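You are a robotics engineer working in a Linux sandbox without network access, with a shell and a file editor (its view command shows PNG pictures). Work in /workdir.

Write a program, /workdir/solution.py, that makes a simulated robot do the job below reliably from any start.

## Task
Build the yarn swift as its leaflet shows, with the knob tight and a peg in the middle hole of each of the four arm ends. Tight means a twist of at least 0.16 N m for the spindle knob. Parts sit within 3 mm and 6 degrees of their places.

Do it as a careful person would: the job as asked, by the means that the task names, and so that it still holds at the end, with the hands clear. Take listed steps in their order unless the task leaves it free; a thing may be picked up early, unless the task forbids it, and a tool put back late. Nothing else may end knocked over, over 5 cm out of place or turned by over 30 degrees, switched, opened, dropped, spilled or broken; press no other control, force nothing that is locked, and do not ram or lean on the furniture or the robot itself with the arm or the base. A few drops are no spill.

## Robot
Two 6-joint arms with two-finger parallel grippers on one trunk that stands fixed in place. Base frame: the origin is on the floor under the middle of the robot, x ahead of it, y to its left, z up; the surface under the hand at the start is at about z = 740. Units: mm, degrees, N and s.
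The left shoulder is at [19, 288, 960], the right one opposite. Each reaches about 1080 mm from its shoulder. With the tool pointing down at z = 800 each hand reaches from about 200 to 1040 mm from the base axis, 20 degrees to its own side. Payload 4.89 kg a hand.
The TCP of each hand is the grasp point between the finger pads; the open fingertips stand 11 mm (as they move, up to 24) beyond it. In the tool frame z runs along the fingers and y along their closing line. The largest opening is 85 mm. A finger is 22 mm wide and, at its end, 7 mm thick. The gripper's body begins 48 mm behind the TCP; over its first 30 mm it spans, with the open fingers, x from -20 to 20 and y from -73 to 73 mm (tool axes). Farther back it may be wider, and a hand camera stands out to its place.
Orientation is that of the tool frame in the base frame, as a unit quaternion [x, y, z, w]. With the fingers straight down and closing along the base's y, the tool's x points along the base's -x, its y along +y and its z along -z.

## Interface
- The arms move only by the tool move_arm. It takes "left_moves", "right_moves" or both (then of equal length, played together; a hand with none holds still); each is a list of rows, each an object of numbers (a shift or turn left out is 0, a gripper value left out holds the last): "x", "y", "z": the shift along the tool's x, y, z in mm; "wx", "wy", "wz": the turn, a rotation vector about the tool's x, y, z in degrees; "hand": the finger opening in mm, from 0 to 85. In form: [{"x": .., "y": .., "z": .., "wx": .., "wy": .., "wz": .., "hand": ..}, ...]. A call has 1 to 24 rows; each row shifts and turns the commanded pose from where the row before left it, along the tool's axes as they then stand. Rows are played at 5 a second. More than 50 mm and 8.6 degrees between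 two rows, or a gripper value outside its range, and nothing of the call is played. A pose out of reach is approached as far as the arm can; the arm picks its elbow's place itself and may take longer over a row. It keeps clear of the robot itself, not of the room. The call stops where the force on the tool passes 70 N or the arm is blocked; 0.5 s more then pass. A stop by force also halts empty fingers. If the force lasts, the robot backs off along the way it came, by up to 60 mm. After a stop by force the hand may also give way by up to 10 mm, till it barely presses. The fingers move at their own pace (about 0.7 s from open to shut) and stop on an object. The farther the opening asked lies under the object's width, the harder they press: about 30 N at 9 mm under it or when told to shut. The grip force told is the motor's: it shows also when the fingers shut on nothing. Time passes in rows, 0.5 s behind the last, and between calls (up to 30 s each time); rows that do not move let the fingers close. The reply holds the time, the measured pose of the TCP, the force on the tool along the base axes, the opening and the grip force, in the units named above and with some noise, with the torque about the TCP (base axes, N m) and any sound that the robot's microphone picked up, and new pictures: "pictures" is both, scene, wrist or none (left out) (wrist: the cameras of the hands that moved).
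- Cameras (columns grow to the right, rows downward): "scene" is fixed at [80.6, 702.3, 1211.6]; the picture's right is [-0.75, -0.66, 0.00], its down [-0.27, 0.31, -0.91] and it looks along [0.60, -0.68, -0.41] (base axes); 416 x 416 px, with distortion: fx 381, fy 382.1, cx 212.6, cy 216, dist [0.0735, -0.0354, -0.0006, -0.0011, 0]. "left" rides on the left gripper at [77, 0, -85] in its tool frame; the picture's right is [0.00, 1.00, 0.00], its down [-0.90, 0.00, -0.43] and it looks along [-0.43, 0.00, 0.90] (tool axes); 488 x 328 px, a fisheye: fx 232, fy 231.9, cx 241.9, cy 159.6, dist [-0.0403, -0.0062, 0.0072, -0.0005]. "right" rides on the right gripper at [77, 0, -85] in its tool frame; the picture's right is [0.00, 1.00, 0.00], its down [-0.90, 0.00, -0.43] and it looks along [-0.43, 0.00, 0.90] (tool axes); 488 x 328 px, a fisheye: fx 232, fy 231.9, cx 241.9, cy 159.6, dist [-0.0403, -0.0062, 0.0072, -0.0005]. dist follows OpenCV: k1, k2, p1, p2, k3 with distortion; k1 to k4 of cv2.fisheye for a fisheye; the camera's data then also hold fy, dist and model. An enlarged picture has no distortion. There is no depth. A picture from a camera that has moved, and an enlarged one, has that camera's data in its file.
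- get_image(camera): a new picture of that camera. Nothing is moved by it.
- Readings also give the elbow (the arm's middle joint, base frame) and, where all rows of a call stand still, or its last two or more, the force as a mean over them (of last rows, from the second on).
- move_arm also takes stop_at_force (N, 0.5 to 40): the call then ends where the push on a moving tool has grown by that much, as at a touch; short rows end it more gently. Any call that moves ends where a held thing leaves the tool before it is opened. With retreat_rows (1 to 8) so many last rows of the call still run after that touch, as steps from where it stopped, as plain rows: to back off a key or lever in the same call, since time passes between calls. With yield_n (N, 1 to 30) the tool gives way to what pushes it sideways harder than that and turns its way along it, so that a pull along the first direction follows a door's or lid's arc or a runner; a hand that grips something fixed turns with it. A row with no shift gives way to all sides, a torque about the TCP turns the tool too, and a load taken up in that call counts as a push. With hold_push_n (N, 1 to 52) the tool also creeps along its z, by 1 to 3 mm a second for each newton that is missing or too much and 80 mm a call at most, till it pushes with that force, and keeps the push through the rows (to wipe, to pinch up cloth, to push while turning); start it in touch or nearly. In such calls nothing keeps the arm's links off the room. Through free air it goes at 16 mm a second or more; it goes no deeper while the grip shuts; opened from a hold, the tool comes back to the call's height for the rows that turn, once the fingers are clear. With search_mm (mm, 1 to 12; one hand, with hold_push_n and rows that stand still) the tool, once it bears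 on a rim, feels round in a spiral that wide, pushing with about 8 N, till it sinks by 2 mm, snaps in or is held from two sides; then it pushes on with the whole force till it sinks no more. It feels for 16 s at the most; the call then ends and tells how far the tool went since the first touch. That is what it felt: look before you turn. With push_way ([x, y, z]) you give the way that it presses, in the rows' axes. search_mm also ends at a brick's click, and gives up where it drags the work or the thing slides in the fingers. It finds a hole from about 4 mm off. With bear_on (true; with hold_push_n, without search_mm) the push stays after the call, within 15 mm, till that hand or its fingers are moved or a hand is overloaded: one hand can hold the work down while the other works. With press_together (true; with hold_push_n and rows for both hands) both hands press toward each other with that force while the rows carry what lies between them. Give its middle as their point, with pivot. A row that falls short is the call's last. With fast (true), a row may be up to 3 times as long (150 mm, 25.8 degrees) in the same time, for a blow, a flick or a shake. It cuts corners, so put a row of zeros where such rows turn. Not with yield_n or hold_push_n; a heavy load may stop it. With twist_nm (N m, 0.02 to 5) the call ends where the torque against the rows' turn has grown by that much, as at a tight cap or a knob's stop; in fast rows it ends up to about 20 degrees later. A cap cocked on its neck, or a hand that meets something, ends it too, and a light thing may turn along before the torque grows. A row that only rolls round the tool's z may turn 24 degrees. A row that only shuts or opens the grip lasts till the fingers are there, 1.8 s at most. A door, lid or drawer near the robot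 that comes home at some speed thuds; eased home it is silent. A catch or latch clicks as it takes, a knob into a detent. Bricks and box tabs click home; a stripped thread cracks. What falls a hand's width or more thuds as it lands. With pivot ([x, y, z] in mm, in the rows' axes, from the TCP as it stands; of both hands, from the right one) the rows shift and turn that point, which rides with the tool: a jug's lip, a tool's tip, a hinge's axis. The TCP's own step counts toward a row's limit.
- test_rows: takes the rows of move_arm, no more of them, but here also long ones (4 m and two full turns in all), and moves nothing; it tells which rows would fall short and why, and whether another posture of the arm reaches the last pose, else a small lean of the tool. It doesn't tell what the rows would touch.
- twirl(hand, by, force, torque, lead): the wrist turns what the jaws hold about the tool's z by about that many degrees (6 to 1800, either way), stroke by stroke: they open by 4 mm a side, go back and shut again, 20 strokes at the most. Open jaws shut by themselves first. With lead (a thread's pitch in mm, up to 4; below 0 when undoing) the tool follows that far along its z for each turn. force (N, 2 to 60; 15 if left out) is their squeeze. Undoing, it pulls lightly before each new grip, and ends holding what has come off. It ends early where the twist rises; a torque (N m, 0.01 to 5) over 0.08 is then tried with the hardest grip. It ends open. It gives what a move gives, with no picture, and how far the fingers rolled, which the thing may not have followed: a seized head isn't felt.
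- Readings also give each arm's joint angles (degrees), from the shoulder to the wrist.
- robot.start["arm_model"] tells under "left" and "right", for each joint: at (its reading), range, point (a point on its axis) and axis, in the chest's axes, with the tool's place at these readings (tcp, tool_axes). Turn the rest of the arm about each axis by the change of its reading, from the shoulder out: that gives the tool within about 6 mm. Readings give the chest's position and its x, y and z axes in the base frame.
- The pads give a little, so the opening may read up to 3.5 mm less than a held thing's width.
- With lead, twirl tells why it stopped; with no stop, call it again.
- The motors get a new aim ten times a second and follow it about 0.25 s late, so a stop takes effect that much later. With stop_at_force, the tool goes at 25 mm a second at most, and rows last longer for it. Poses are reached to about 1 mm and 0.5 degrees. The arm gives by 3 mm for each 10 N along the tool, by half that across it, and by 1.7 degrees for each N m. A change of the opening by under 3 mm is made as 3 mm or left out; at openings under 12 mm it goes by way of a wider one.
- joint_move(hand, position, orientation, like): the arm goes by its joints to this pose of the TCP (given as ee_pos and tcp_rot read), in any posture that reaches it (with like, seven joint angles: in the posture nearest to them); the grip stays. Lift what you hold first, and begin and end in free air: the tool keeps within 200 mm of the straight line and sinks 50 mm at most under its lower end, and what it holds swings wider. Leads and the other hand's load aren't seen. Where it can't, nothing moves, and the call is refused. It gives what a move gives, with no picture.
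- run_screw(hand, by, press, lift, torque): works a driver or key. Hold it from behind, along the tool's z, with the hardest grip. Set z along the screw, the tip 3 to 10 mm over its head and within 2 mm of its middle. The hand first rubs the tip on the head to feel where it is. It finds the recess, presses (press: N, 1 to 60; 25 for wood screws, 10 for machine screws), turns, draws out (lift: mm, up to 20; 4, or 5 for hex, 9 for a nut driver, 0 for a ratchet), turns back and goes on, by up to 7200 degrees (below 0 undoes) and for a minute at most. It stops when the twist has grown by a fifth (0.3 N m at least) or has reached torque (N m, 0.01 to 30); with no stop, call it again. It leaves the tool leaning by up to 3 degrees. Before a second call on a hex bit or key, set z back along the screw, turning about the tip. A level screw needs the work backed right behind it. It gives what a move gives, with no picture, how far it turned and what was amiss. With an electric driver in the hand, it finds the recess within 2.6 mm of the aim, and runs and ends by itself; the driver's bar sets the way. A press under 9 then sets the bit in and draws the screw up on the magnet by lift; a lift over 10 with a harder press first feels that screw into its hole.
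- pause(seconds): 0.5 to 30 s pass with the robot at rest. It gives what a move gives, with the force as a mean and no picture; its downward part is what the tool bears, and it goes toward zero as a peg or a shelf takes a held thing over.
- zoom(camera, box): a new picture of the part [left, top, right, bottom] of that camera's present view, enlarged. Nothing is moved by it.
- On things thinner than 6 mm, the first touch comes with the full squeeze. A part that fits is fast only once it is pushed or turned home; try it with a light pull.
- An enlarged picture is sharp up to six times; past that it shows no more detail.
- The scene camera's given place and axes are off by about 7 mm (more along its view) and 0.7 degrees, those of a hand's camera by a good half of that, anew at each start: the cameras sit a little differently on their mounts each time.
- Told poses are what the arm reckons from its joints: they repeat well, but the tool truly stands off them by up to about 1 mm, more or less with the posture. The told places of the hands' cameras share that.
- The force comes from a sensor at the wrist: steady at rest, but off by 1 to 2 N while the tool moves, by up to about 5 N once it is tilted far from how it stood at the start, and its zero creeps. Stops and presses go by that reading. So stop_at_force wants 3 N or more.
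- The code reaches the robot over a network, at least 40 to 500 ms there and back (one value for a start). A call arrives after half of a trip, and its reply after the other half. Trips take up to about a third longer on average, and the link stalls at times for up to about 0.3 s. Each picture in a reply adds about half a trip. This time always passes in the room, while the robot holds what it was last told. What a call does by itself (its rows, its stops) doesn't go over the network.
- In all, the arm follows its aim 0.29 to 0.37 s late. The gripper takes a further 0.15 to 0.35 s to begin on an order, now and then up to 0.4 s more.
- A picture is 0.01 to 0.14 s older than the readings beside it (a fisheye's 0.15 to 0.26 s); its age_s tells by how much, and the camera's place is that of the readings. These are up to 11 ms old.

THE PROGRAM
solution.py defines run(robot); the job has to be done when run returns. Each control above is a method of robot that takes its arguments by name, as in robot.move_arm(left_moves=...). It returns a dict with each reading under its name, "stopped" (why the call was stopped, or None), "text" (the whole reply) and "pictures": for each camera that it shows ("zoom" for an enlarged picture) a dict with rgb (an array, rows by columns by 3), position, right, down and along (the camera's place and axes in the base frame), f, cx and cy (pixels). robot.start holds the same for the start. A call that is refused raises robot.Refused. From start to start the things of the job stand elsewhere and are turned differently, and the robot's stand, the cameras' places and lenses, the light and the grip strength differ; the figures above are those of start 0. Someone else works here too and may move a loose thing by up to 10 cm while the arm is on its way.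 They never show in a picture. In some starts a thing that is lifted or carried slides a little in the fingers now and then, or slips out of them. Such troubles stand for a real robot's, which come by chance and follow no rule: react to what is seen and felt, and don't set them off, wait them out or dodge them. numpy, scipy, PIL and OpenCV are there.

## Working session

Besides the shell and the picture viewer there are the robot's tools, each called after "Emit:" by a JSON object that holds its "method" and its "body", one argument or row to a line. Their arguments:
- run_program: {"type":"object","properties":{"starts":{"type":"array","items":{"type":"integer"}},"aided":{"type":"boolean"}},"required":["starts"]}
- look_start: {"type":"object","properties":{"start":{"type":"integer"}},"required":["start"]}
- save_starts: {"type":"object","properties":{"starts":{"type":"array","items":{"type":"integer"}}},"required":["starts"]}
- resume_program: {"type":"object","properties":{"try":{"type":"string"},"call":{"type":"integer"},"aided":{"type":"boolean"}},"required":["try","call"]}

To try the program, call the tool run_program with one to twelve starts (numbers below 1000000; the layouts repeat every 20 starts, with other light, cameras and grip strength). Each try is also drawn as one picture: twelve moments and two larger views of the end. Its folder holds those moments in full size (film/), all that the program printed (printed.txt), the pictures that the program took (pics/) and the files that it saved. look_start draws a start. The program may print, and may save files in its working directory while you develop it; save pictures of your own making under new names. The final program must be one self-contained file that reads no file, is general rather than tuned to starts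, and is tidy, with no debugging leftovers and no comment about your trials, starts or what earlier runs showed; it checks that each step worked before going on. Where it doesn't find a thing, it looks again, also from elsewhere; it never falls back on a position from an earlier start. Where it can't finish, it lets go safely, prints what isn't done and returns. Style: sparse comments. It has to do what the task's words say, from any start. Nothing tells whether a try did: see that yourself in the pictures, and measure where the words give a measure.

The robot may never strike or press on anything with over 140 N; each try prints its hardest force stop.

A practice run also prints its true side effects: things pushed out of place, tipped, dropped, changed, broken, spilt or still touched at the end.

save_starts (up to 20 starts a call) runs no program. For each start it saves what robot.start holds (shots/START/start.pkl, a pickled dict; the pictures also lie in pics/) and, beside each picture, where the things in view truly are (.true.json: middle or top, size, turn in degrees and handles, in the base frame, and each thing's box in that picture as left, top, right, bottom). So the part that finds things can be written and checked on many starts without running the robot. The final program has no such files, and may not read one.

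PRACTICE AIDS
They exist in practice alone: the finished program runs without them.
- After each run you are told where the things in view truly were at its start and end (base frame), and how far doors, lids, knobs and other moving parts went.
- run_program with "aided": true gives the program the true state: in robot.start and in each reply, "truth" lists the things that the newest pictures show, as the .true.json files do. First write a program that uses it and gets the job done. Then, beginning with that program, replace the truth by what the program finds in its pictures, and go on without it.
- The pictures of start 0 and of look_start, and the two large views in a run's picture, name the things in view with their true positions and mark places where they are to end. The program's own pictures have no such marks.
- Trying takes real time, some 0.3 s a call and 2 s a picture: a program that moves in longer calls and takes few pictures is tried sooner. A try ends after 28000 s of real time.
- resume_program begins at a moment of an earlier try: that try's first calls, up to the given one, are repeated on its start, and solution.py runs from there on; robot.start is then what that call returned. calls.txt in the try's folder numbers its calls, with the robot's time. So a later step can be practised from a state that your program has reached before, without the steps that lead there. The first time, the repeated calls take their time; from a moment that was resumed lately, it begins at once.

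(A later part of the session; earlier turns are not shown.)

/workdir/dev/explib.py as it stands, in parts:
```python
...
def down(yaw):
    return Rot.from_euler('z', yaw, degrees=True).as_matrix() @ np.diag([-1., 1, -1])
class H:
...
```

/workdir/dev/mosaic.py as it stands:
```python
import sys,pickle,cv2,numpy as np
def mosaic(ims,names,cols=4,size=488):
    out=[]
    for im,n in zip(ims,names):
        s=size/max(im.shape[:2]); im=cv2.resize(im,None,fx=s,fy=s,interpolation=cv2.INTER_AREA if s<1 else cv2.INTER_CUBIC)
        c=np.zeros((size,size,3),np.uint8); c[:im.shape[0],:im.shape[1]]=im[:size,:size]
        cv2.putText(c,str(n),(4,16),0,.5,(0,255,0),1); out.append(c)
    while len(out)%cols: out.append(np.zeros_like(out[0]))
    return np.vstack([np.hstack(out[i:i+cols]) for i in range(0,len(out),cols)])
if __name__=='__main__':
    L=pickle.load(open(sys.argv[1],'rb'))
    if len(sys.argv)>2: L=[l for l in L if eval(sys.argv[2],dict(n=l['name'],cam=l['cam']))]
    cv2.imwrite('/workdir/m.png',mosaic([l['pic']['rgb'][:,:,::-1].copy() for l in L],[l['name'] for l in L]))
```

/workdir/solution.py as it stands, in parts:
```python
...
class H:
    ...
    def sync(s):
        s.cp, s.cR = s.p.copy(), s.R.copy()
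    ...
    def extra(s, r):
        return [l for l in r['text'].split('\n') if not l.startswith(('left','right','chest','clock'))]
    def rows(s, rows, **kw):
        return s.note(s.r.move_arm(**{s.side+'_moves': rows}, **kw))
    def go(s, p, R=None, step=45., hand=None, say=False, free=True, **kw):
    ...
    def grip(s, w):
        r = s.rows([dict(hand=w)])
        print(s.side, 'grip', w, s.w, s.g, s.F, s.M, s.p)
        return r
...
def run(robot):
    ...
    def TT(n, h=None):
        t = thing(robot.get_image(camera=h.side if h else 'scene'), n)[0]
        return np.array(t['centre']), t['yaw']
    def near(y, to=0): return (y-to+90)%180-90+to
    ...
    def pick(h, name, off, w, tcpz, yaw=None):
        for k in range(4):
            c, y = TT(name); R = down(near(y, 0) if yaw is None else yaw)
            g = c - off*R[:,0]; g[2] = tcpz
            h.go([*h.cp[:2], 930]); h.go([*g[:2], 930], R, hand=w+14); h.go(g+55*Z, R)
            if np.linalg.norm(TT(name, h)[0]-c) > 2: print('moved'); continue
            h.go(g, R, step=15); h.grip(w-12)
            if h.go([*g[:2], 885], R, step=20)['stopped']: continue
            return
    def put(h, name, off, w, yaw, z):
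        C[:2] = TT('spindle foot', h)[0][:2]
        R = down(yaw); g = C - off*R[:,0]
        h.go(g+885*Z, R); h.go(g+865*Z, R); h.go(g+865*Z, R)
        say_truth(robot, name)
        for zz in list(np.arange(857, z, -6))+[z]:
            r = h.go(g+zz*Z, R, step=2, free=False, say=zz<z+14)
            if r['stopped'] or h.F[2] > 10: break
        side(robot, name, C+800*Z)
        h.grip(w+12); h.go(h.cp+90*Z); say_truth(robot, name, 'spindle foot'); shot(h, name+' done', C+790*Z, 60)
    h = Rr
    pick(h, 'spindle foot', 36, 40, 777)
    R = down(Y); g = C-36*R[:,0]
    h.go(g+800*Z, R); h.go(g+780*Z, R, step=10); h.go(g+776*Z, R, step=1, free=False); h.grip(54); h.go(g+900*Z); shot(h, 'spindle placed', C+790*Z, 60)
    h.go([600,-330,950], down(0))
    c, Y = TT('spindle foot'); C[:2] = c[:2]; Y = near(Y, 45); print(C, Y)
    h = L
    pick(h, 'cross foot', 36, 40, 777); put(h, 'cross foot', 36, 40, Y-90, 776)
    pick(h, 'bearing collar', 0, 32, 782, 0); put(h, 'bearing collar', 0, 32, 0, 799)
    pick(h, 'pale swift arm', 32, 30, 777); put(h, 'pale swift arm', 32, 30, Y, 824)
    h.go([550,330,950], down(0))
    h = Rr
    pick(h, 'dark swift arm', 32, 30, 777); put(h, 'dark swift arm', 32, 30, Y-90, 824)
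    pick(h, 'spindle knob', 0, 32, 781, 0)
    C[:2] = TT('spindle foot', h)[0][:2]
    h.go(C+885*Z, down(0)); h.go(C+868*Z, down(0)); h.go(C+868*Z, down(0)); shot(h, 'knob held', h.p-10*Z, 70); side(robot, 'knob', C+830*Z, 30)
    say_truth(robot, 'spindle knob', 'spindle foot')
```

Emit:
{"method": "run_program", "body": {
  "starts": [0],
  "aided": true
}}

```text
start 0: the program ran to its end; ended at 168 s after 153 calls; force stops 0; side effects: sw knob is still touched; picture: runs/007_start0/film.png
truly, at the start (base frame, mm): spindle foot middle [786.0, 3.0, 790.0], turned 80.0 degrees; cross foot middle [677.0, 273.0, 760.0], turned 92.0 degrees; bearing collar middle [597.0, 314.0, 766.0], turned 39.0 degrees; pale swift arm middle [526.0, 248.0, 759.0], turned -89.0 degrees; dark swift arm middle [595.0, -135.0, 759.0], turned -89.0 degrees; swift peg middle [691.0, -213.0, 810.0], turned -89.0 degrees; swift peg middle [692.0, -273.0, 810.0], turned -89.0 degrees; swift peg middle [751.0, -212.0, 810.0], turned -89.0 degrees; swift peg middle [752.0, -272.0, 810.0], turned -89.0 degrees; spindle knob middle [667.0, -95.0, 764.0], turned -16.0 degrees; swift board middle [665.0, 61.0, 753.0], turned -89.0 degrees
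truly, at the end (base frame, mm): spindle foot middle [796.0, 204.0, 790.0], turned 42.0 degrees; cross foot middle [796.0, 204.0, 760.0], turned 132.0 degrees; bearing collar middle [796.0, 204.0, 784.0], turned 31.0 degrees; pale swift arm middle [797.0, 204.0, 808.0], turned 69.0 degrees; dark swift arm middle [732.0, 41.0, 796.0], turned -45.0 degrees; swift peg middle [691.0, -213.0, 810.0], turned -133.0 degrees; swift peg middle [692.0, -273.0, 810.0], turned -73.0 degrees; swift peg middle [751.0, -212.0, 810.0], turned -89.0 degrees; swift peg middle [752.0, -272.0, 810.0], turned -89.0 degrees; spindle knob middle [768.0, 156.0, 863.0], turned -15.0 degrees; swift board middle [665.0, 61.0, 753.0], turned -89.0 degrees; swift leaflet middle [999.0, 196.0, 873.0], turned -91.0 degrees; yellow baby jumper middle [972.0, -209.0, 769.0], its own corners (two of the hem, then the upper outer ends) [[931.0, -138.0, 746.0], [1038.0, -320.0, 749.0], [1023.0, -180.0, 748.0], [1015.0, -181.0, 745.0]], the middle of its top edge [1009.0, -152.0, 759.0], 21% lying open
7 -0.6 ] [0.11 0.04 0.03] F [ 0.3 -0.2 -0.4] M [0.05 0.   0.01] w 30.1 30.2 j7 62.5 None 111.4 []
left go [747.63  62.63 824.  ] err [0.57 0.27 1.3 ] [-0.04  0.11  0.03] F [-0.2  0.6  3.4] M [-0.09 -0.01  0.  ] w 30.1 29.9 j7 62.4 None 112.6 []
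left grip 42 42.5 0.1 [0.2 0.7 0.6] [-0.1   0.04  0.02] [748.3  63.1 823.3]
   TRUTH {'name': 'spindle foot', 'centre': [725.0, 40.0, 790.0], 'size': [260.0, 40.0, 78.0], 'yaw': 45.0, 'tilt': 0, 'foot_top_z': [751.0, 829.0]}
   TRUTH {'name': 'pale swift arm', 'centre': [725.0, 40.0, 807.0], 'size': [400.0, 30.0, 16.0], 'yaw': 45.0, 'tilt': 0, 'foot_top_z': [799.0, 815.0]}
right grip 18 30.1 29.1 [ 0.2 -0.2  0.6] [0.03 0.01 0.01] [ 595.6 -167.1  776.9]
   TRUTH {'name': 'dark swift arm', 'centre': [731.0, 40.0, 842.0], 'size': [400.0, 30.0, 16.0], 'yaw': -45.0, 'tilt': 8, 'foot_top_z': [805.0, 879.0]}
right go [754.63  19.37 833.  ] err [-0.63 -1.07  0.1 ] [0.04 0.11 0.08] F [-1.  -4.4  0.1] M [0.02 0.04 0.08] w 30.1 29.7 j7 67.8 None 140.0 []
right go [754.63  19.37 827.  ] err [-0.23 -0.27  0.1 ] [-0.06  0.15 -0.03] F [-0.7 -2.3 -0.8] M [ 0.   -0.04  0.05] w 30.1 29.8 j7 67.9 None 141.4 []
right go [754.63  19.37 824.  ] err [-0.33 -0.67  0.9 ] [-0.19 -0.17 -0.03] F [-0.8 -2.1 -0.2] M [-0.14 -0.17  0.05] w 30.1 29.9 j7 68.0 None 142.6 []
right grip 42 42.5 0.1 [0.3 0.1 0.3] [0.   0.04 0.02] [754.6  19.4 824.4]
   TRUTH {'name': 'spindle foot', 'centre': [796.0, 204.0, 790.0], 'size': [260.0, 40.0, 78.0], 'yaw': 42.0, 'tilt': 0, 'foot_top_z': [751.0, 829.0]}
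   TRUTH {'name': 'dark swift arm', 'centre': [732.0, 41.0, 796.0], 'size': [400.0, 30.0, 16.0], 'yaw': -45.0, 'tilt': 11, 'foot_top_z': [751.0, 841.0]}
moved
moved
right grip 20 31.3 28.9 [ 0.3 -0.3  0.7] [0.05 0.03 0.02] [665.  -20.9 780.8]
right go [796. 204. 885.] err [-30.2 -49.5  -0.5] [ 0.   -0.11  0.  ] F [-0.1 -0.1  0.2] M [ 0.01 -0.01  0.01] w 30.7 29.5 j7 30.7 None 165.2 []
right go [796. 204. 868.] err [-28.9 -49.2  15.6] [ 0.34 -0.46  0.  ] F [ 0.3  0.3 -0.1] M [-0.05  0.03  0.01] w 30.7 29.3 j7 30.6 None 166.2 []
right go [796. 204. 868.] err [-29.  -47.6  15.1] [ 0.34 -0.46  0.  ] F [0.1 0.4 0.2] M [-0.05  0.02  0.  ] w 30.7 29.6 j7 30.7 None 167.2 []
   TRUTH {'name': 'spindle foot', 'centre': [796.0, 204.0, 790.0], 'size': [260.0, 40.0, 78.0], 'yaw': 42.0, 'tilt': 0, 'foot_top_z': [751.0, 829.0]}
   TRUTH {'name': 'spindle knob', 'centre': [768.0, 156.0, 863.0], 'size': [32.0, 32.0, 26.0], 'yaw': -15.0, 'tilt': 1, 'foot_top_z': [849.0, 876.0]}
```

```bash
cd /workdir; R=$(ls -d runs/* | tail -1); cut -c1-190 $R/printed.txt | sed 's/ \+/ /g'; tail -3 $R/calls.txt; python3 dev/mosaic.py $R/log.pkl "cam=='zoom'"
```

```text
right grip 28 40.0 29.5 [-0.1 0.2 0.6] [ 0. -0.07 0.1 ] [792.3 38.6 777.1]
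right grip 54 54.2 0.0 [-0.1 -0.2 0.6] [ 0.03 -0.02 0.02] [751. 65.3 776. ]
[725. 40. 0.] 45.0
left grip 28 40.0 30.0 [-0.8 0. 1. ] [ 0. -0.12 0. ] [678.1 236.9 777.1]
 TRUTH {'name': 'cross foot', 'centre': [724.0, 40.0, 848.0], 'size': [260.0, 40.0, 18.0], 'yaw': 135.0, 'tilt': 1, 'foot_top_z': [838.0, 858.0]}
left go [750.46 14.54 785. ] err [ 0.24 -0.14 0.1 ] [-0.28 -0.38 -0.03] F [-0.2 -0.3 0.2] M [ 0.01 -0.05 0.01] w 40.0 30.3 j7 -24.2 None 55.3 []
left go [750.46 14.54 779. ] err [ 0.24 -0.44 0.3 ] [-0.28 -0.38 -0.03] F [ 1. -0.1 0.4] M [-0.02 0.12 0.01] w 40.0 29.7 j7 -24.2 None 56.6 []
left go [750.46 14.54 776. ] err [ 0.44 -0.64 1.4 ] [-0.28 -0.38 -0.03] F [0.1 0.1 3.8] M [0.03 0.13 0.04] w 40.0 29.3 j7 -24.3 None 57.8 []
left grip 52 52.4 0.0 [-0.3 -0.7 1.8] [ 0.09 -0.04 0.02] [750.9 14.1 776.3]
 TRUTH {'name': 'spindle foot', 'centre': [725.0, 40.0, 790.0], 'size': [260.0, 40.0, 78.0], 'yaw': 45.0, 'tilt': 0, 'foot_top_z': [751.0, 829.0]}
 TRUTH {'name': 'cross foot', 'centre': [725.0, 40.0, 760.0], 'size': [260.0, 40.0, 18.0], 'yaw': 135.0, 'tilt': 0, 'foot_top_z': [751.0, 769.0]}
left grip 20 31.6 29.8 [-0.4 0.1 1.1] [-0.04 -0.07 0.01] [597.2 313.9 782.5]
 TRUTH {'name': 'bearing collar', 'centre': [724.0, 40.0, 848.0], 'size': [32.0, 32.0, 30.0], 'yaw': 39.0, 'tilt': 0, 'foot_top_z': [833.0, 863.0]}
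left go [725. 40. 845.] err [ 0.1 -0.1 3.1] [ 0. 0. -0.46] F [-1.2 0.3 6.8] M [0.12 0.14 0.01] w 31.6 29.3 j7 19.3 None 81.3 []
left go [725. 40. 839.] err [ 0.1 -0.1 8.4] [ 0.11 -0.11 -0.46] F [-3.7 1.4 17.7] M [0.22 0.22 0.01] w 31.6 29.2 j7 19.3 None 82.7 []
left grip 44 43.7 0.1 [ 0.6 -0.5 1. ] [0.07 0.08 0.01] [725. 40. 847.3]
 TRUTH {'name': 'spindle foot', 'centre': [725.0, 40.0, 790.0], 'size': [260.0, 40.0, 78.0], 'yaw': 45.0, 'tilt': 0, 'foot_top_z': [751.0, 829.0]}
 TRUTH {'name': 'bearing collar', 'centre': [725.0, 40.0, 784.0], 'size': [32.0, 32.0, 30.0], 'yaw': 32.0, 'tilt': 0, 'foot_top_z': [769.0, 799.0]}
left grip 18 30.1 29.4 [-0.1 -0.5 1.7] [ 0.07 -0.03 -0.02] [526.4 216. 777.2]
 TRUTH {'name': 'pale swift arm', 'centre': [724.0, 39.0, 846.0], 'size': [400.0, 30.0, 16.0], 'yaw': 45.0, 'tilt': 0, 'foot_top_z': [838.0, 854.0]}
left go [747.63 62.63 833. ] err [0.27 0.37 0.1 ] [0.11 0.04 0.03] F [-0.8 0.5 -0.2] M [ 0.03 -0.1 -0.01] w 30.1 29.7 j7 62.4 None 110.1 []
left go [747.63 62.63 827. ] err [ 0.57 0.47 -0.6 ] [0.11 0.04 0.03] F [ 0.3 -0.2 -0.4] M [0.05 0. 0.01] w 30.1 30.2 j7 62.5 None 111.4 []
left go [747.63 62.63 824. ] err [0.57 0.27 1.3 ] [-0.04 0.11 0.03] F [-0.2 0.6 3.4] M [-0.09 -0.01 0. ] w 30.1 29.9 j7 62.4 None 112.6 []
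left grip 42 42.5 0.1 [0.2 0.7 0.6] [-0.1 0.04 0.02] [748.3 63.1 823.3]
 TRUTH {'name': 'spindle foot', 'centre': [725.0, 40.0, 790.0], 'size': [260.0, 40.0, 78.0], 'yaw': 45.0, 'tilt': 0, 'foot_top_z': [751.0, 829.0]}
 TRUTH {'name': 'pale swift arm', 'centre': [725.0, 40.0, 807.0], 'size': [400.0, 30.0, 16.0], 'yaw': 45.0, 'tilt': 0, 'foot_top_z': [799.0, 815.0]}
right grip 18 30.1 29.1 [ 0.2 -0.2 0.6] [0.03 0.01 0.01] [ 595.6 -167.1 776.9]
 TRUTH {'name': 'dark swift arm', 'centre': [731.0, 40.0, 842.0], 'size': [400.0, 30.0, 16.0], 'yaw': -45.0, 'tilt': 8, 'foot_top_z': [805.0, 879.0]}
right go [754.63 19.37 833. ] err [-0.63 -1.07 0.1 ] [0.04 0.11 0.08] F [-1. -4.4 0.1] M [0.02 0.04 0.08] w 30.1 29.7 j7 67.8 None 140.0 []
right go [754.63 19.37 827. ] err [-0.23 -0.27 0.1 ] [-0.06 0.15 -0.03] F [-0.7 -2.3 -0.8] M [ 0. -0.04 0.05] w 30.1 29.8 j7 67.9 None 141.4 []
right go [754.63 19.37 824. ] err [-0.33 -0.67 0.9 ] [-0.19 -0.17 -0.03] F [-0.8 -2.1 -0.2] M [-0.14 -0.17 0.05] w 30.1 29.9 j7 68.0 None 142.6 []
right grip 42 42.5 0.1 [0.3 0.1 0.3] [0. 0.04 0.02] [754.6 19.4 824.4]
 TRUTH {'name': 'spindle foot', 'centre': [796.0, 204.0, 790.0], 'size': [260.0, 40.0, 78.0], 'yaw': 42.0, 'tilt': 0, 'foot_top_z': [751.0, 829.0]}
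 TRUTH {'name': 'dark swift arm', 'centre': [732.0, 41.0, 796.0], 'size': [400.0, 30.0, 16.0], 'yaw': -45.0, 'tilt': 11, 'foot_top_z': [751.0, 841.0]}
moved
moved
right grip 20 31.3 28.9 [ 0.3 -0.3 0.7] [0.05 0.03 0.02] [665. -20.9 780.8]
right go [796. 204. 885.] err [-30.2 -49.5 -0.5] [ 0. -0.11 0. ] F [-0.1 -0.1 0.2] M [ 0.01 -0.01 0.01] w 30.7 29.5 j7 30.7 None 165.2 []
right go [796. 204. 868.] err [-28.9 -49.2 15.6] [ 0.34 -0.46 0. ] F [ 0.3 0.3 -0.1] M [-0.05 0.03 0.01] w 30.7 29.3 j7 30.6 None 166.2 []
right go [796. 204. 868.] err [-29. -47.6 15.1] [ 0.34 -0.46 0. ] F [0.1 0.4 0.2] M [-0.05 0.02 0. ] w 30.7 29.6 j7 30.7 None 167.2 []
 TRUTH {'name': 'spindle foot', 'centre': [796.0, 204.0, 790.0], 'size': [260.0, 40.0, 78.0], 'yaw': 42.0, 'tilt': 0, 'foot_top_z': [751.0, 829.0]}
 TRUTH {'name': 'spindle knob', 'centre': [768.0, 156.0, 863.0], 'size': [32.0, 32.0, 26.0], 'yaw': -15.0, 'tilt': 1, 'foot_top_z': [849.0, 876.0]}
151 167.3 s zoom
152 167.5 s zoom
153 167.6 s get_image
```

```bash
cd /workdir; python3 - <<'E'
s=open('solution.py').read()
s=s.replace("if h.go([*g[:2], 885], R, step=20)","if h.go([*g[:2], 910], R, step=20)").replace("h.go(g+885*Z, R); h.go(g+865*Z, R)","h.go(g+910*Z, R); h.go(g+865*Z, R)")
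s=s.replace("""            if r['stopped'] or h.F[2] > 10: break
""","""            if r['stopped'] or h.F[2] > 5 and zz > z+3:
                h.go(h.p+.5*Z, R, free=False)
                r = h.rows([dict(z=0)]*2, hold_push_n=6, search_mm=2); print('SEARCH', h.p, h.F, r['stopped'], h.extra(r), r['clock']); h.sync(); break
""")
open('solution.py','w').write(s)
E
```

```text
(no output)
```

Emit:
{"method": "run_program", "body": {
  "starts": [0],
  "aided": true
}}

```text
start 0: the program ran to its end; ended at 215 s after 160 calls; force stops 0; side effects: none; picture: runs/008_start0/film.png
truly, at the start (base frame, mm): spindle foot middle [786.0, 3.0, 790.0], turned 80.0 degrees; cross foot middle [677.0, 273.0, 760.0], turned 92.0 degrees; bearing collar middle [597.0, 314.0, 766.0], turned 39.0 degrees; pale swift arm middle [526.0, 248.0, 759.0], turned -89.0 degrees; dark swift arm middle [595.0, -135.0, 759.0], turned -89.0 degrees; swift peg middle [691.0, -213.0, 810.0], turned -89.0 degrees; swift peg middle [692.0, -273.0, 810.0], turned -89.0 degrees; swift peg middle [751.0, -212.0, 810.0], turned -89.0 degrees; swift peg middle [752.0, -272.0, 810.0], turned -89.0 degrees; spindle knob middle [667.0, -95.0, 764.0], turned -16.0 degrees; swift board middle [665.0, 61.0, 753.0], turned -89.0 degrees
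truly, at the end (base frame, mm): spindle foot middle [739.0, 34.0, 790.0], turned 54.0 degrees; cross foot middle [739.0, 34.0, 760.0], turned 145.0 degrees; bearing collar middle [739.0, 34.0, 784.0], turned 49.0 degrees; pale swift arm middle [739.0, 34.0, 807.0], turned 49.0 degrees; dark swift arm middle [734.0, 17.0, 822.0], turned -54.0 degrees; swift peg middle [691.0, -213.0, 810.0], turned -89.0 degrees; swift peg middle [692.0, -273.0, 810.0], turned -89.0 degrees; swift peg middle [751.0, -212.0, 810.0], turned -89.0 degrees; swift peg middle [752.0, -272.0, 810.0], turned -89.0 degrees; spindle knob middle [801.0, -128.0, 767.0], turned -175.0 degrees; swift board middle [665.0, 61.0, 753.0], turned -89.0 degrees; swift leaflet middle [981.0, 193.0, 873.0], turned -89.0 degrees; yellow baby jumper middle [972.0, -209.0, 769.0], its own corners (two of the hem, then the upper outer ends) [[931.0, -138.0, 746.0], [1038.0, -320.0, 749.0], [1023.0, -180.0, 748.0], [1015.0, -181.0, 745.0]], the middle of its top edge [1009.0, -152.0, 759.0], 21% lying open; finishing basket middle [975.0, -225.0, 780.0], turned -90.0 degrees
uch: [-1.5, -0.9, -1.3]'] 161.1
right grip 42 42.5 0.0 [0.  0.1 0.4] [-0.01  0.    0.  ] [756.9   8.8 860.5]
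right go [756.9   8.8 950.5] err [-0.9  0.1 -3.2] [-0.36  0.02  1.23] F [ 0.  -0.2  0.1] M [ 0.02  0.02 -0.01] w 42.5 0.0 j7 65.4 None 164.3 []
   TRUTH {'name': 'spindle foot', 'centre': [733.0, 35.0, 803.0], 'size': [260.0, 40.0, 78.0], 'yaw': 51.0, 'tilt': 7, 'foot_top_z': [751.0, 854.0]}
   TRUTH {'name': 'dark swift arm', 'centre': [731.0, 30.0, 838.0], 'size': [400.0, 30.0, 16.0], 'yaw': -44.0, 'tilt': 36, 'foot_top_z': [807.0, 869.0]}
right go [666. -94. 836.] err [0.8 0.4 3.8] [ 0.34 -0.11 -0.23] F [0.3 0.4 8.2] M [ 0.24 -0.06 -0.01] w 47.1 1.4 j7 17.1 None 169.0 []
right go [666. -94. 781.] err [ 1.4  2.1 19.5] [ 3.67 -1.72  1.15] F [-10.2  -1.3  47.2] M [ 2.29 -0.36  0.4 ] w 65.7 15.0 j7 15.0 None 170.7 []
right grip 20 68.5 12.0 [-3.3  5.3 21.3] [ 0.71 -0.19  0.61] [666.8 -91.9 787.1]
right go [666. -94. 910.] err [  0.8   2.  -78.1] [-2.29  0.92 -0.23] F [ 0.3  0.  -0.2] M [ 0.    0.03 -0.01] w 21.7 0.1 j7 18.1 stopped in row 4 (right hand): the held thing left the tool; the commanded pose is now the measured one 178.7 ['stopped in row 4 (right hand): the held thing left the tool; the commanded pose is now the measured one']
right go [672. -99. 781.] err [1.3 1.1 5.5] [ 0.57 -0.46  0.11] F [ 0.8  1.8 12.7] M [ 0.4  -0.03 -0.03] w 52.1 3.6 j7 16.2 None 185.1 []
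right grip 20 28.8 12.7 [-0.3 -3.8 15.2] [ 0.19 -0.09 -0.02] [673.8 -99.8 788.1]
right go [672. -99. 910.] err [ -0.1   0.1 -80.6] [-0.11 -0.11  0.23] F [-0.1  0.2 -0.5] M [-0.03 -0.02  0.  ] w 20.8 0.2 j7 16.4 stopped in row 3 (right hand): the held thing left the tool; the commanded pose is now the measured one 192.0 ['stopped in row 3 (right hand): the held thing left the tool; the commanded pose is now the measured one']
moved
right go [655. -99. 781.] err [0.9 1.1 4. ] [ 0.57 -0.23 -0.11] F [-0.5  0.2  9.4] M [ 0.2  -0.04 -0.01] w 51.5 2.6 j7 17.0 None 202.9 []
right grip 20 29.1 12.9 [ 0.7  2.1 10.9] [ 0.28 -0.04  0.  ] [655.9 -97.7 786. ]
right go [655. -99. 910.] err [-0.4  0.2 -3.3] [-0.34  0.23 -0.11] F [ 0.  -0.2 -0.1] M [ 0.03 -0.01 -0.02] w 29.1 12.9 j7 17.1 None 210.9 []
   TRUTH {'name': 'spindle foot', 'centre': [739.0, 34.0, 790.0], 'size': [260.0, 40.0, 78.0], 'yaw': 54.0, 'tilt': 0, 'foot_top_z': [751.0, 829.0]}
   TRUTH {'name': 'spindle knob', 'centre': [801.0, -128.0, 767.0], 'size': [32.0, 32.0, 26.0], 'yaw': -175.0, 'tilt': 90, 'foot_top_z': [744.0, 789.0]}
```

```bash
cd /workdir; R=$(ls -d runs/* | tail -1); grep -E "SEARCH|stopped|moved" $R/printed.txt | cut -c1-600 | sed 's/ \+/ /g'; tail -3 $R/calls.txt; python3 dev/mosaic.py $R/log.pkl "cam=='zoom'"
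```

```text
moved
SEARCH [750.2 13.6 777.2] [0.3 0.7 0.9] stopped in row 2 (left hand): it sank and bears again, or is held from two sides; the commanded pose is now the measured one ['the left tool went since the first touch: [-1.2, 0.1, -7.0]', 'stopped in row 2 (left hand): it sank and bears again, or is held from two sides; the commanded pose is now the measured one'] 56.5
SEARCH [724.5 39.4 800.8] [ 0.8 -0.4 2.1] stopped in row 2 (left hand): it sank and bears again, or is held from two sides; the commanded pose is now the measured one ['the left tool went since the first touch: [0.3, 0.6, -46.6]', 'stopped in row 2 (left hand): it sank and bears again, or is held from two sides; the commanded pose is now the measured one'] 87.2
SEARCH [756.9 8.8 860.5] [1.4 1.4 4.3] None ['the right tool went since the first touch: [-1.5, -0.9, -1.3]'] 161.1
right go [666. -94. 910.] err [ 0.8 2. -78.1] [-2.29 0.92 -0.23] F [ 0.3 0. -0.2] M [ 0. 0.03 -0.01] w 21.7 0.1 j7 18.1 stopped in row 4 (right hand): the held thing left the tool; the commanded pose is now the measured one 178.7 ['stopped in row 4 (right hand): the held thing left the tool; the commanded pose is now the measured one']
right go [672. -99. 910.] err [ -0.1 0.1 -80.6] [-0.11 -0.11 0.23] F [-0.1 0.2 -0.5] M [-0.03 -0.02 0. ] w 20.8 0.2 j7 16.4 stopped in row 3 (right hand): the held thing left the tool; the commanded pose is now the measured one 192.0 ['stopped in row 3 (right hand): the held thing left the tool; the commanded pose is now the measured one']
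moved
158 214.8 s zoom
159 214.9 s zoom
160 215.0 s get_image
```

View /workdir/m.png

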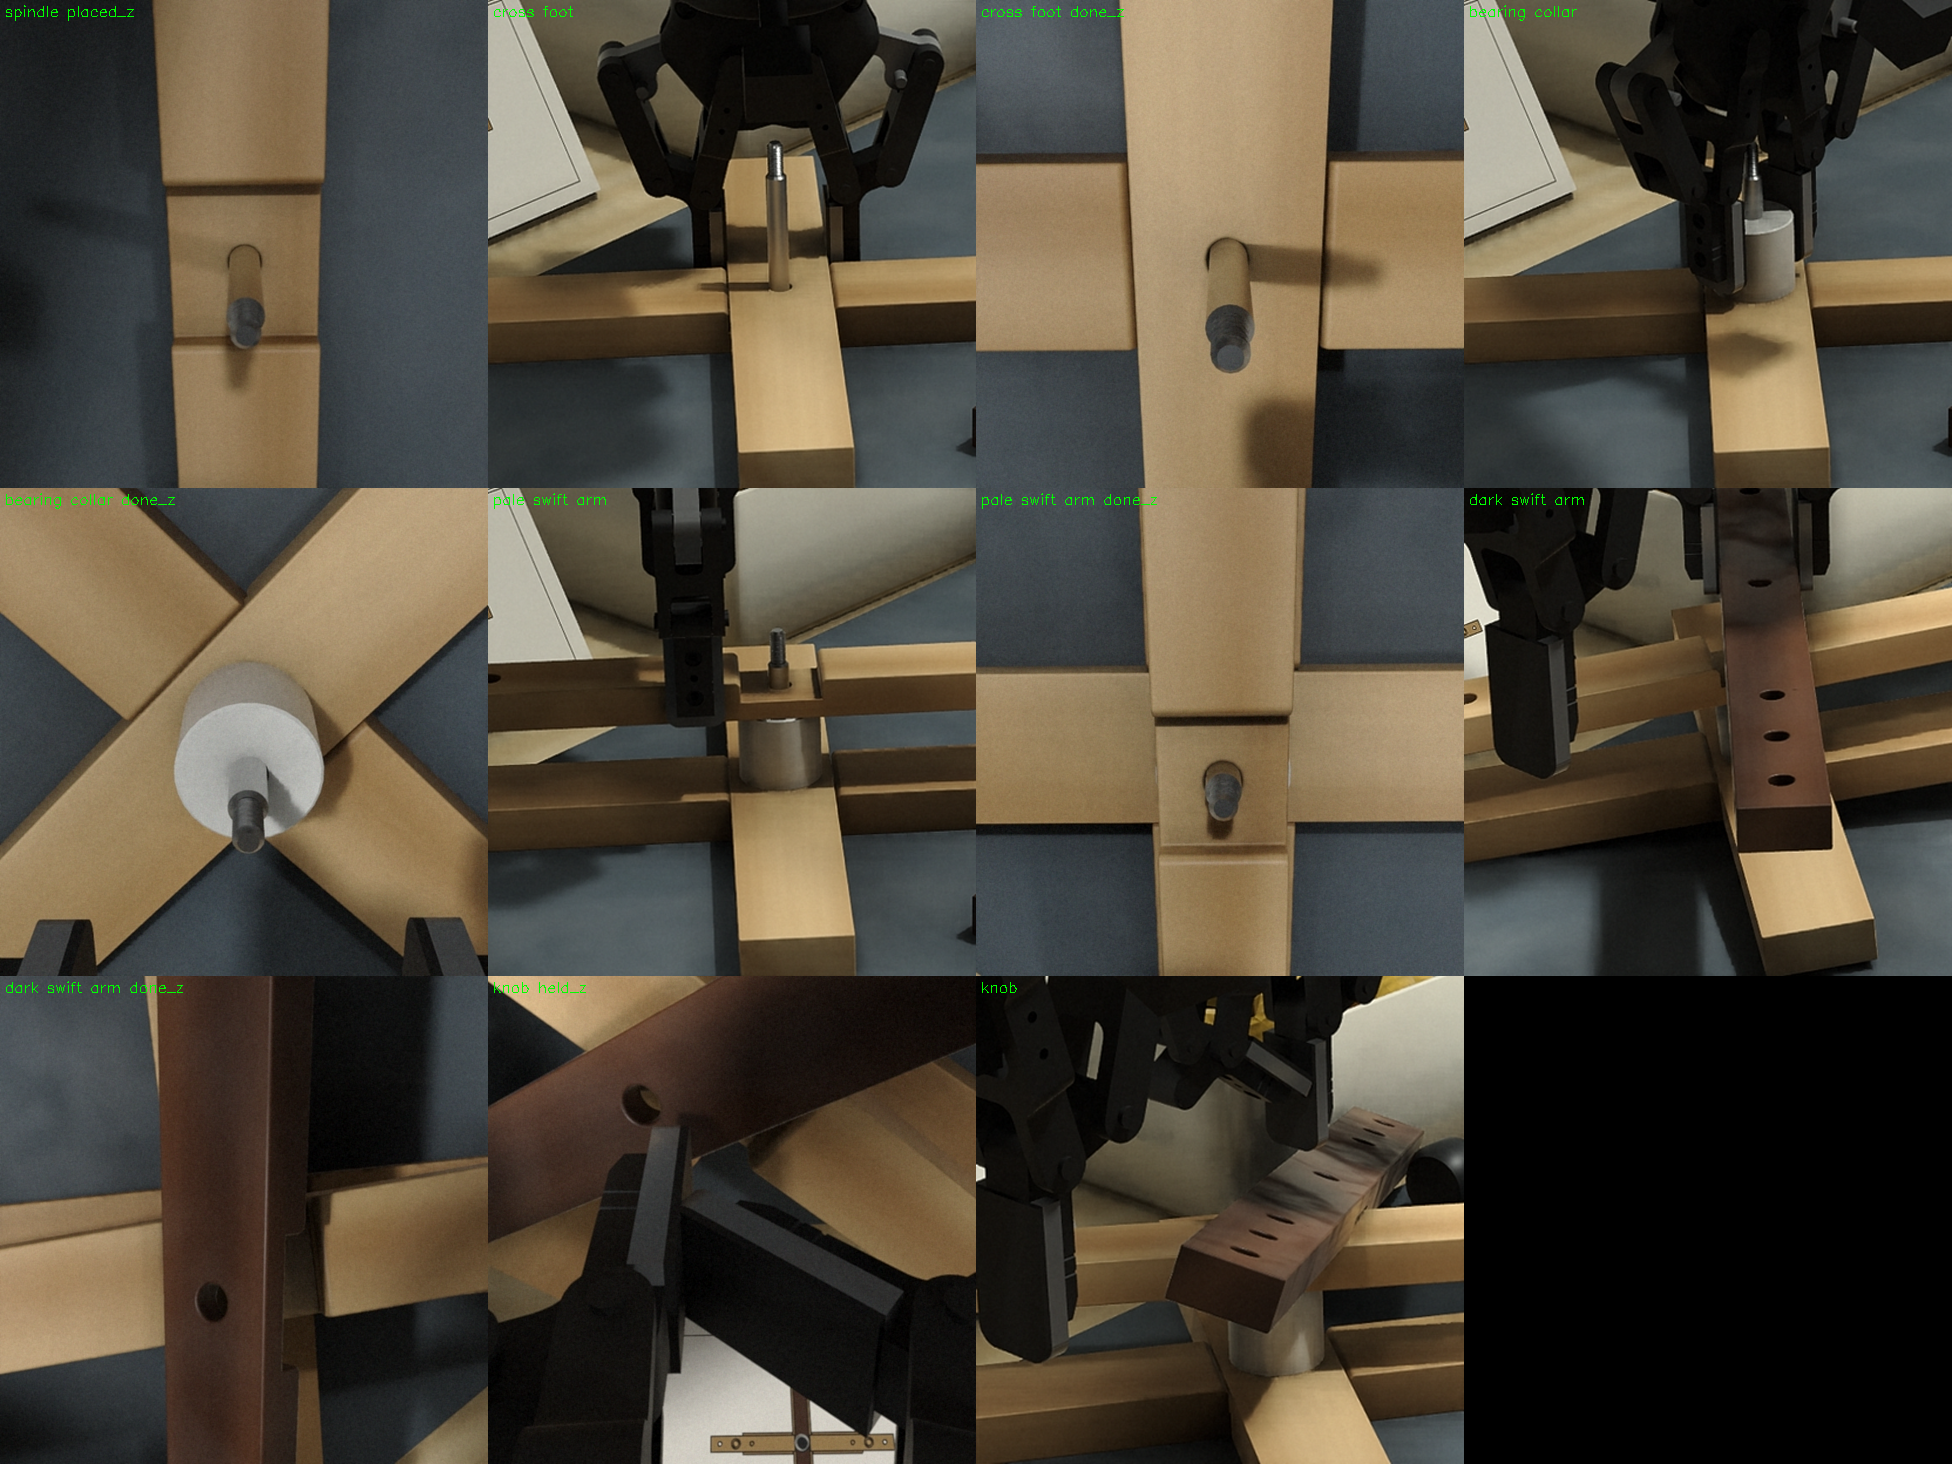

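```bash
cd /workdir; R=$(ls -d runs/* | tail -1); cut -c1-190 $R/printed.txt | sed 's/ \+/ /g' | head -48 | grep -v "spindle foot"
```

```text
right go [792.25 38.45 832. ] err [-0.25 1.05 4.9 ] [0.01 0.16 0.02] F [-1.5 0.2 9.7] M [-0.05 0.32 -0.02] w 55.2 2.7 j7 -57.0 None 5.8 []
moved
right go [792. 39.5 930. ] err [ 0.1 -0.4 -4.4] [-0.01 -0.16 0.07] F [-0.3 0. 0.4] M [ 0.01 -0.03 -0.01] w 54.2 0.0 j7 -57.0 None 7.4 []
right grip 28 40.0 29.5 [-0.7 -0.1 0. ] [ 0.11 -0.03 0.06] [765.7 65.8 776.4]
right grip 54 54.2 0.2 [0.2 0.3 0.6] [-0.03 0. 0. ] [750.1 65.2 775.5]
[724. 39. 0.] 46.0
left grip 28 40.0 29.5 [-0.5 -0.2 1.6] [ 0.2 -0.01 0.1 ] [678. 236.9 777.2]
 TRUTH {'name': 'cross foot', 'centre': [723.0, 39.0, 848.0], 'size': [260.0, 40.0, 18.0], 'yaw': 136.0, 'tilt': 0, 'foot_top_z': [838.0, 857.0]}
left go [749.9 13.99 827. ] err [ 1.2 -0.29 4.7 ] [ 0.3 0.13 -0.05] F [ 1.3 -1.9 9.1] M [0.15 0.22 0.04] w 40.0 30.0 j7 -23.1 None 48.9 []
SEARCH [750.2 13.6 777.2] [0.3 0.7 0.9] stopped in row 2 (left hand): it sank and bears again, or is held from two sides; the commanded pose is now the measured one ['the left tool went sin
left grip 52 52.4 0.0 [-0.6 0.8 1.3] [-0.12 -0.08 0.01] [750.1 13.6 777.2]
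 TRUTH {'name': 'cross foot', 'centre': [724.0, 39.0, 760.0], 'size': [260.0, 40.0, 18.0], 'yaw': 136.0, 'tilt': 0, 'foot_top_z': [751.0, 769.0]}
left grip 20 31.6 29.7 [-0.1 0. 1.8] [-0.01 0. 0.02] [597.6 313.8 782.5]
 TRUTH {'name': 'bearing collar', 'centre': [724.0, 39.0, 849.0], 'size': [32.0, 32.0, 30.0], 'yaw': 39.0, 'tilt': 0, 'foot_top_z': [833.0, 864.0]}
left go [724. 39. 845.] err [ 0.6 -0.1 2.7] [ 0.23 -0.34 0. ] F [-1.1 0.3 4.9] M [0.03 0. 0.01] w 31.6 30.2 j7 19.9 None 78.5 []
left go [724. 39. 839.] err [ 0.5 -0.1 8.6] [ 0.23 -0.34 0. ] F [-4.1 1.7 16.9] M [0.11 0.19 0.01] w 31.6 30.1 j7 19.9 None 79.9 []
SEARCH [724.5 39.4 800.8] [ 0.8 -0.4 2.1] stopped in row 2 (left hand): it sank and bears again, or is held from two sides; the commanded pose is now the measured one ['the left tool went 
left grip 44 43.7 0.0 [ 0.5 -0.1 1.3] [0.01 0.09 0.01] [724.5 39.5 800.8]
 TRUTH {'name': 'bearing collar', 'centre': [724.0, 39.0, 784.0], 'size': [32.0, 32.0, 30.0], 'yaw': 39.0, 'tilt': 0, 'foot_top_z': [769.0, 799.0]}
left grip 18 30.1 29.5 [0.5 0.3 1. ] [-0.05 0.06 0.02] [526.9 215.8 777.2]
 TRUTH {'name': 'pale swift arm', 'centre': [724.0, 38.0, 847.0], 'size': [400.0, 30.0, 16.0], 'yaw': 47.0, 'tilt': 0, 'foot_top_z': [838.0, 855.0]}
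left go [746.23 62.02 833. ] err [0.67 0.18 0.4 ] [-0.12 -0.3 -0.2 ] F [ 0.2 -0.8 0. ] M [0.15 0. 0.02] w 30.1 29.7 j7 63.3 None 115.0 []
left go [746.23 62.02 827. ] err [ 0.27 -0.02 0.5 ] [-0.08 -0.41 -0.2 ] F [2.1 2. 1.1] M [0.01 0. 0.02] w 30.1 29.5 j7 63.4 None 117.3 []
left go [746.23 62.02 824. ] err [-0.13 -0.52 1.3 ] [-0.12 -0.3 -0.2 ] F [1.6 1.3 3.3] M [ 0.12 -0.01 0.01] w 30.1 29.3 j7 63.4 None 118.5 []
left grip 42 42.5 0.1 [ 0.4 -0.9 1.3] [0.12 0.05 0.01] [746.8 62.3 825.4]
 TRUTH {'name': 'pale swift arm', 'centre': [723.0, 38.0, 807.0], 'size': [400.0, 30.0, 16.0], 'yaw': 46.0, 'tilt': 0, 'foot_top_z': [799.0, 815.0]}
right grip 18 30.1 29.9 [0.2 0.3 1. ] [ 0.08 -0.06 -0.07] [ 595.2 -167.5 776.6]
 TRUTH {'name': 'dark swift arm', 'centre': [735.0, 31.0, 844.0], 'size': [400.0, 30.0, 16.0], 'yaw': -44.0, 'tilt': 3, 'foot_top_z': [825.0, 862.0]}
right go [758.02 9.77 857. ] err [ 0.48 -0.27 4.7 ] [ 0.53 0.4 -0.16] F [0.1 1.1 8. ] M [ 0.26 0.16 -0.04] w 30.1 29.5 j7 66.2 None 142.6 []
SEARCH [756.9 8.8 860.5] [1.4 1.4 4.3] None ['the right tool went since the first touch: [-1.5, -0.9, -1.3]'] 161.1
right grip 42 42.5 0.0 [0. 0.1 0.4] [-0.01 0. 0. ] [756.9 8.8 860.5]
right go [756.9 8.8 950.5] err [-0.9 0.1 -3.2] [-0.36 0.02 1.23] F [ 0. -0.2 0.1] M [ 0.02 0.02 -0.01] w 42.5 0.0 j7 65.4 None 164.3 []
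 TRUTH {'name': 'dark swift arm', 'centre': [731.0, 30.0, 838.0], 'size': [400.0, 30.0, 16.0], 'yaw': -44.0, 'tilt': 36, 'foot_top_z': [807.0, 869.0]}
right go [666. -94. 836.] err [0.8 0.4 3.8] [ 0.34 -0.11 -0.23] F [0.3 0.4 8.2] M [ 0.24 -0.06 -0.01] w 47.1 1.4 j7 17.1 None 169.0 []
right go [666. -94. 781.] err [ 1.4 2.1 19.5] [ 3.67 -1.72 1.15] F [-10.2 -1.3 47.2] M [ 2.29 -0.36 0.4 ] w 65.7 15.0 j7 15.0 None 170.7 []
right grip 20 68.5 12.0 [-3.3 5.3 21.3] [ 0.71 -0.19 0.61] [666.8 -91.9 787.1]
right go [666. -94. 910.] err [ 0.8 2. -78.1] [-2.29 0.92 -0.23] F [ 0.3 0. -0.2] M [ 0. 0.03 -0.01] w 21.7 0.1 j7 18.1 stopped in row 4 (right hand): the held thing left the tool;
right go [672. -99. 781.] err [1.3 1.1 5.5] [ 0.57 -0.46 0.11] F [ 0.8 1.8 12.7] M [ 0.4 -0.03 -0.03] w 52.1 3.6 j7 16.2 None 185.1 []
right grip 20 28.8 12.7 [-0.3 -3.8 15.2] [ 0.19 -0.09 -0.02] [673.8 -99.8 788.1]
right go [672. -99. 910.] err [ -0.1 0.1 -80.6] [-0.11 -0.11 0.23] F [-0.1 0.2 -0.5] M [-0.03 -0.02 0. ] w 20.8 0.2 j7 16.4 stopped in row 3 (right hand): the held thing left the tool;
moved
right go [655. -99. 781.] err [0.9 1.1 4. ] [ 0.57 -0.23 -0.11] F [-0.5 0.2 9.4] M [ 0.2 -0.04 -0.01] w 51.5 2.6 j7 17.0 None 202.9 []
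right grip 20 29.1 12.9 [ 0.7 2.1 10.9] [ 0.28 -0.04 0. ] [655.9 -97.7 786. ]
right go [655. -99. 910.] err [-0.4 0.2 -3.3] [-0.34 0.23 -0.11] F [ 0. -0.2 -0.1] M [ 0.03 -0.01 -0.02] w 29.1 12.9 j7 17.1 None 210.9 []
```

```bash
cd /workdir; python3 - <<'E'
s=open('solution.py').read()
s=s.replace("Y = 45","Y = -45").replace("near(Y, 45)","near(Y, -45)").replace("Y-90","Y+90").replace("h.go(g+55*Z, R)","h.go(g+90*Z, R)")
s=s.replace("pick(h, 'spindle knob', 0, 32, 781, 0)","pick(h, 'spindle knob', 0, 32, 781, -45)")
s=s.replace("h.go(g, R, step=15); h.grip(w-12)","h.go(g+45*Z, R)\n            if np.linalg.norm(TT(name, h)[0]-c) > 2: print('moved'); continue\n            h.go(g, R, step=15); h.grip(w-12)")
open('solution.py','w').write(s)
E
```

```text
(no output)
```

Emit:
{"method": "run_program", "body": {
  "starts": [0],
  "aided": true
}}

```text
start 0: the program ran to its end; ended at 201 s after 155 calls; force stops 0; side effects: sw knob is still touched; picture: runs/009_start0/film.png
truly, at the start (base frame, mm): spindle foot middle [786.0, 3.0, 790.0], turned 80.0 degrees; cross foot middle [677.0, 273.0, 760.0], turned 92.0 degrees; bearing collar middle [597.0, 314.0, 766.0], turned 39.0 degrees; pale swift arm middle [526.0, 248.0, 759.0], turned -89.0 degrees; dark swift arm middle [595.0, -135.0, 759.0], turned -89.0 degrees; swift peg middle [691.0, -213.0, 810.0], turned -89.0 degrees; swift peg middle [692.0, -273.0, 810.0], turned -89.0 degrees; swift peg middle [751.0, -212.0, 810.0], turned -89.0 degrees; swift peg middle [752.0, -272.0, 810.0], turned -89.0 degrees; spindle knob middle [667.0, -95.0, 764.0], turned -16.0 degrees; swift board middle [665.0, 61.0, 753.0], turned -89.0 degrees
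truly, at the end (base frame, mm): spindle foot middle [723.0, 40.0, 790.0], turned -45.0 degrees; cross foot middle [723.0, 40.0, 760.0], turned -135.0 degrees; bearing collar middle [723.0, 40.0, 784.0], turned 38.0 degrees; pale swift arm middle [723.0, 40.0, 810.0], turned -45.0 degrees; dark swift arm middle [722.0, 41.0, 815.0], turned 45.0 degrees; swift peg middle [691.0, -213.0, 810.0], turned -89.0 degrees; swift peg middle [692.0, -273.0, 810.0], turned -89.0 degrees; swift peg middle [751.0, -212.0, 810.0], turned -89.0 degrees; swift peg middle [752.0, -272.0, 810.0], turned -89.0 degrees; spindle knob middle [722.0, 39.0, 850.0], turned 23.0 degrees; swift board middle [665.0, 61.0, 753.0], turned -89.0 degrees; swift leaflet middle [981.0, 193.0, 873.0], turned -89.0 degrees; yellow baby jumper middle [972.0, -209.0, 769.0], its own corners (two of the hem, then the upper outer ends) [[931.0, -138.0, 746.0], [1038.0, -320.0, 749.0], [1023.0, -180.0, 748.0], [1015.0, -181.0, 745.0]], the middle of its top edge [1009.0, -152.0, 759.0], 21% lying open; finishing basket middle [975.0, -225.0, 780.0], turned -90.0 degrees
1 0.9] [-0.07 -0.01 -0.03] [526.7 215.9 777.1]
   TRUTH {'name': 'pale swift arm', 'centre': [723.0, 41.0, 846.0], 'size': [400.0, 30.0, 16.0], 'yaw': -44.0, 'tilt': 0, 'foot_top_z': [838.0, 855.0]}
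left go [745.63  18.37 833.  ] err [ 0.47 -0.17  2.7 ] [-0.26 -0.02 -0.13] F [-2.   0.9  6.4] M [-0.09 -0.16  0.03] w 30.1 29.3 j7 -24.6 None 124.2 []
SEARCH [745.1  18.2 834.4] [ 3.3 -3.3  3.9] None ['the left tool went since the first touch: [-1.1, 0.0, -1.1]'] 142.5
left grip 42 42.5 0.1 [ 0.6 -0.4  0.6] [0.05 0.08 0.  ] [745.   18.3 834.4]
left go [745.1  18.2 924.4] err [-1.5  1.8 -3. ] [ 0.11 -0.04  0.87] F [ 0.3  0.  -0.1] M [ 0.    0.05 -0.01] w 42.5 0.0 j7 -24.5 None 145.5 []
   TRUTH {'name': 'spindle foot', 'centre': [723.0, 41.0, 790.0], 'size': [260.0, 40.0, 78.0], 'yaw': -46.0, 'tilt': 0, 'foot_top_z': [751.0, 829.0]}
   TRUTH {'name': 'pale swift arm', 'centre': [722.0, 41.0, 814.0], 'size': [400.0, 30.0, 16.0], 'yaw': -46.0, 'tilt': 4, 'foot_top_z': [791.0, 837.0]}
right grip 18 30.1 29.9 [0.2 0.2 0.8] [-0.02 -0.09 -0.01] [ 595.5 -167.1  777.2]
   TRUTH {'name': 'dark swift arm', 'centre': [723.0, 40.0, 846.0], 'size': [400.0, 30.0, 16.0], 'yaw': 45.0, 'tilt': 1, 'foot_top_z': [837.0, 856.0]}
right go [745.63  63.63 833.  ] err [-0.73  1.07  3.3 ] [-0.51  0.04  0.03] F [-3.3  2.4  5.3] M [-0.22  0.01 -0.12] w 30.1 29.4 j7 -18.8 None 173.5 []
SEARCH [744.2  64.  832.9] [0.  2.5 0. ] stopped in row 2 (right hand): it sank and bears again, or is held from two sides; the commanded pose is now the measured one ['the right tool went since the first touch: [-0.6, -0.9, -3.0]', 'stopped in row 2 (right hand): it sank and bears again, or is held from two sides; the commanded pose is now the measured one'] 182.0
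right grip 42 42.5 0.0 [-0.2  0.2  0.4] [-0.03 -0.02  0.01] [745.   63.3 833.8]
   TRUTH {'name': 'spindle foot', 'centre': [723.0, 40.0, 790.0], 'size': [260.0, 40.0, 78.0], 'yaw': -45.0, 'tilt': 0, 'foot_top_z': [751.0, 829.0]}
   TRUTH {'name': 'dark swift arm', 'centre': [722.0, 41.0, 815.0], 'size': [400.0, 30.0, 16.0], 'yaw': 45.0, 'tilt': 7, 'foot_top_z': [796.0, 835.0]}
right grip 20 31.9 30.0 [ 0.  -0.2  0.9] [0.04 0.02 0.01] [667.4 -95.4 781.6]
   TRUTH {'name': 'spindle foot', 'centre': [723.0, 40.0, 790.0], 'size': [260.0, 40.0, 78.0], 'yaw': -45.0, 'tilt': 0, 'foot_top_z': [751.0, 829.0]}
   TRUTH {'name': 'spindle knob', 'centre': [722.0, 39.0, 850.0], 'size': [32.0, 32.0, 26.0], 'yaw': 23.0, 'tilt': 0, 'foot_top_z': [837.0, 863.0]}
```

```bash
cd /workdir; R=$(ls -d runs/* | tail -1); grep -E "SEARCH|stopped|moved" $R/printed.txt | cut -c1-200 | sed 's/ \+/ /g'; tail -3 $R/calls.txt
```

```text
SEARCH [749.9 66.4 776.8] [-0.3 0.1 2.4] stopped in row 2 (left hand): it sank and bears again, or is held from two sides; the commanded pose is now the measured one ['the left tool went since the 
SEARCH [745.1 18.2 834.4] [ 3.3 -3.3 3.9] None ['the left tool went since the first touch: [-1.1, 0.0, -1.1]'] 142.5
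SEARCH [744.2 64. 832.9] [0. 2.5 0. ] stopped in row 2 (right hand): it sank and bears again, or is held from two sides; the commanded pose is now the measured one ['the right tool went since the f
153 200.9 s zoom
154 201.1 s zoom
155 201.2 s get_image
```

```bash
cd /workdir; cp solution.py dev/exp_assemble.py; cat dev/explib.py > solution.py; cat >> solution.py <<'E'
def run(robot):
    L = H(robot,'left')
    L.go([725,40,900], down(30))
    R=down(30)
    p0=L.p.copy()
    def d(): return R.T@(L.p-p0)
    o=[]
    for k in range(20):
        L.rows([dict(z=4*(-1)**k)]); o.append(d())
    o=np.array(o); print('pure z', o[:,0], o[:,1], o[:,2], sep='\n')
    o=[]
    for k in range(24):
        L.rows([dict(z=4*(-1)**k, x=.15 if k<12 else -.15)]); o.append(d())
    o=np.array(o); print('x .15 with z', o[:,0], o[:,1], sep='\n')
    o=[]
    for k in range(24):
        L.rows([dict(z=4*(-1)**k, y=3*(-1)**k+(.15 if k<12 else -.15), x=3*(-1)**k+(.15 if k<12 else -.15))]); o.append(d())
    o=np.array(o); print('xy .15 with xyz', o[1::2,0], o[1::2,1], o[1::2,2], sep='\n')
    o=[]
    for k in range(20):
        L.rows([dict(z=1.2*(-1)**k)]*6); o.append(d())
    o=np.array(o); print('pure z multi', o[:,0], o[:,1], o[:,2], sep='\n')
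    o=[]
    for k in range(12):
        L.rows([dict(z=4*(-1)**k, wz=.1)]); o.append(np.degrees(Rot.from_matrix(R.T@L.R).as_rotvec()))
    print(np.array(o).T)
    o=[]
    for k in range(12):
        L.rows([dict(z=4*(-1)**k, wx=.1, wz=2*(-1)**k)]); o.append(np.degrees(Rot.from_matrix(R.T@L.R).as_rotvec()))
    print(np.array(o).T)
    o=[]
    for k in range(12):
        L.rows([dict(z=2*(-1)**k)]*2, stop_at_force=4); o.append(d())
    o=np.array(o); print('pure z stop', o[:,0], o[:,1], o[:,2], sep='\n')
E
```

```text
(no output)
```

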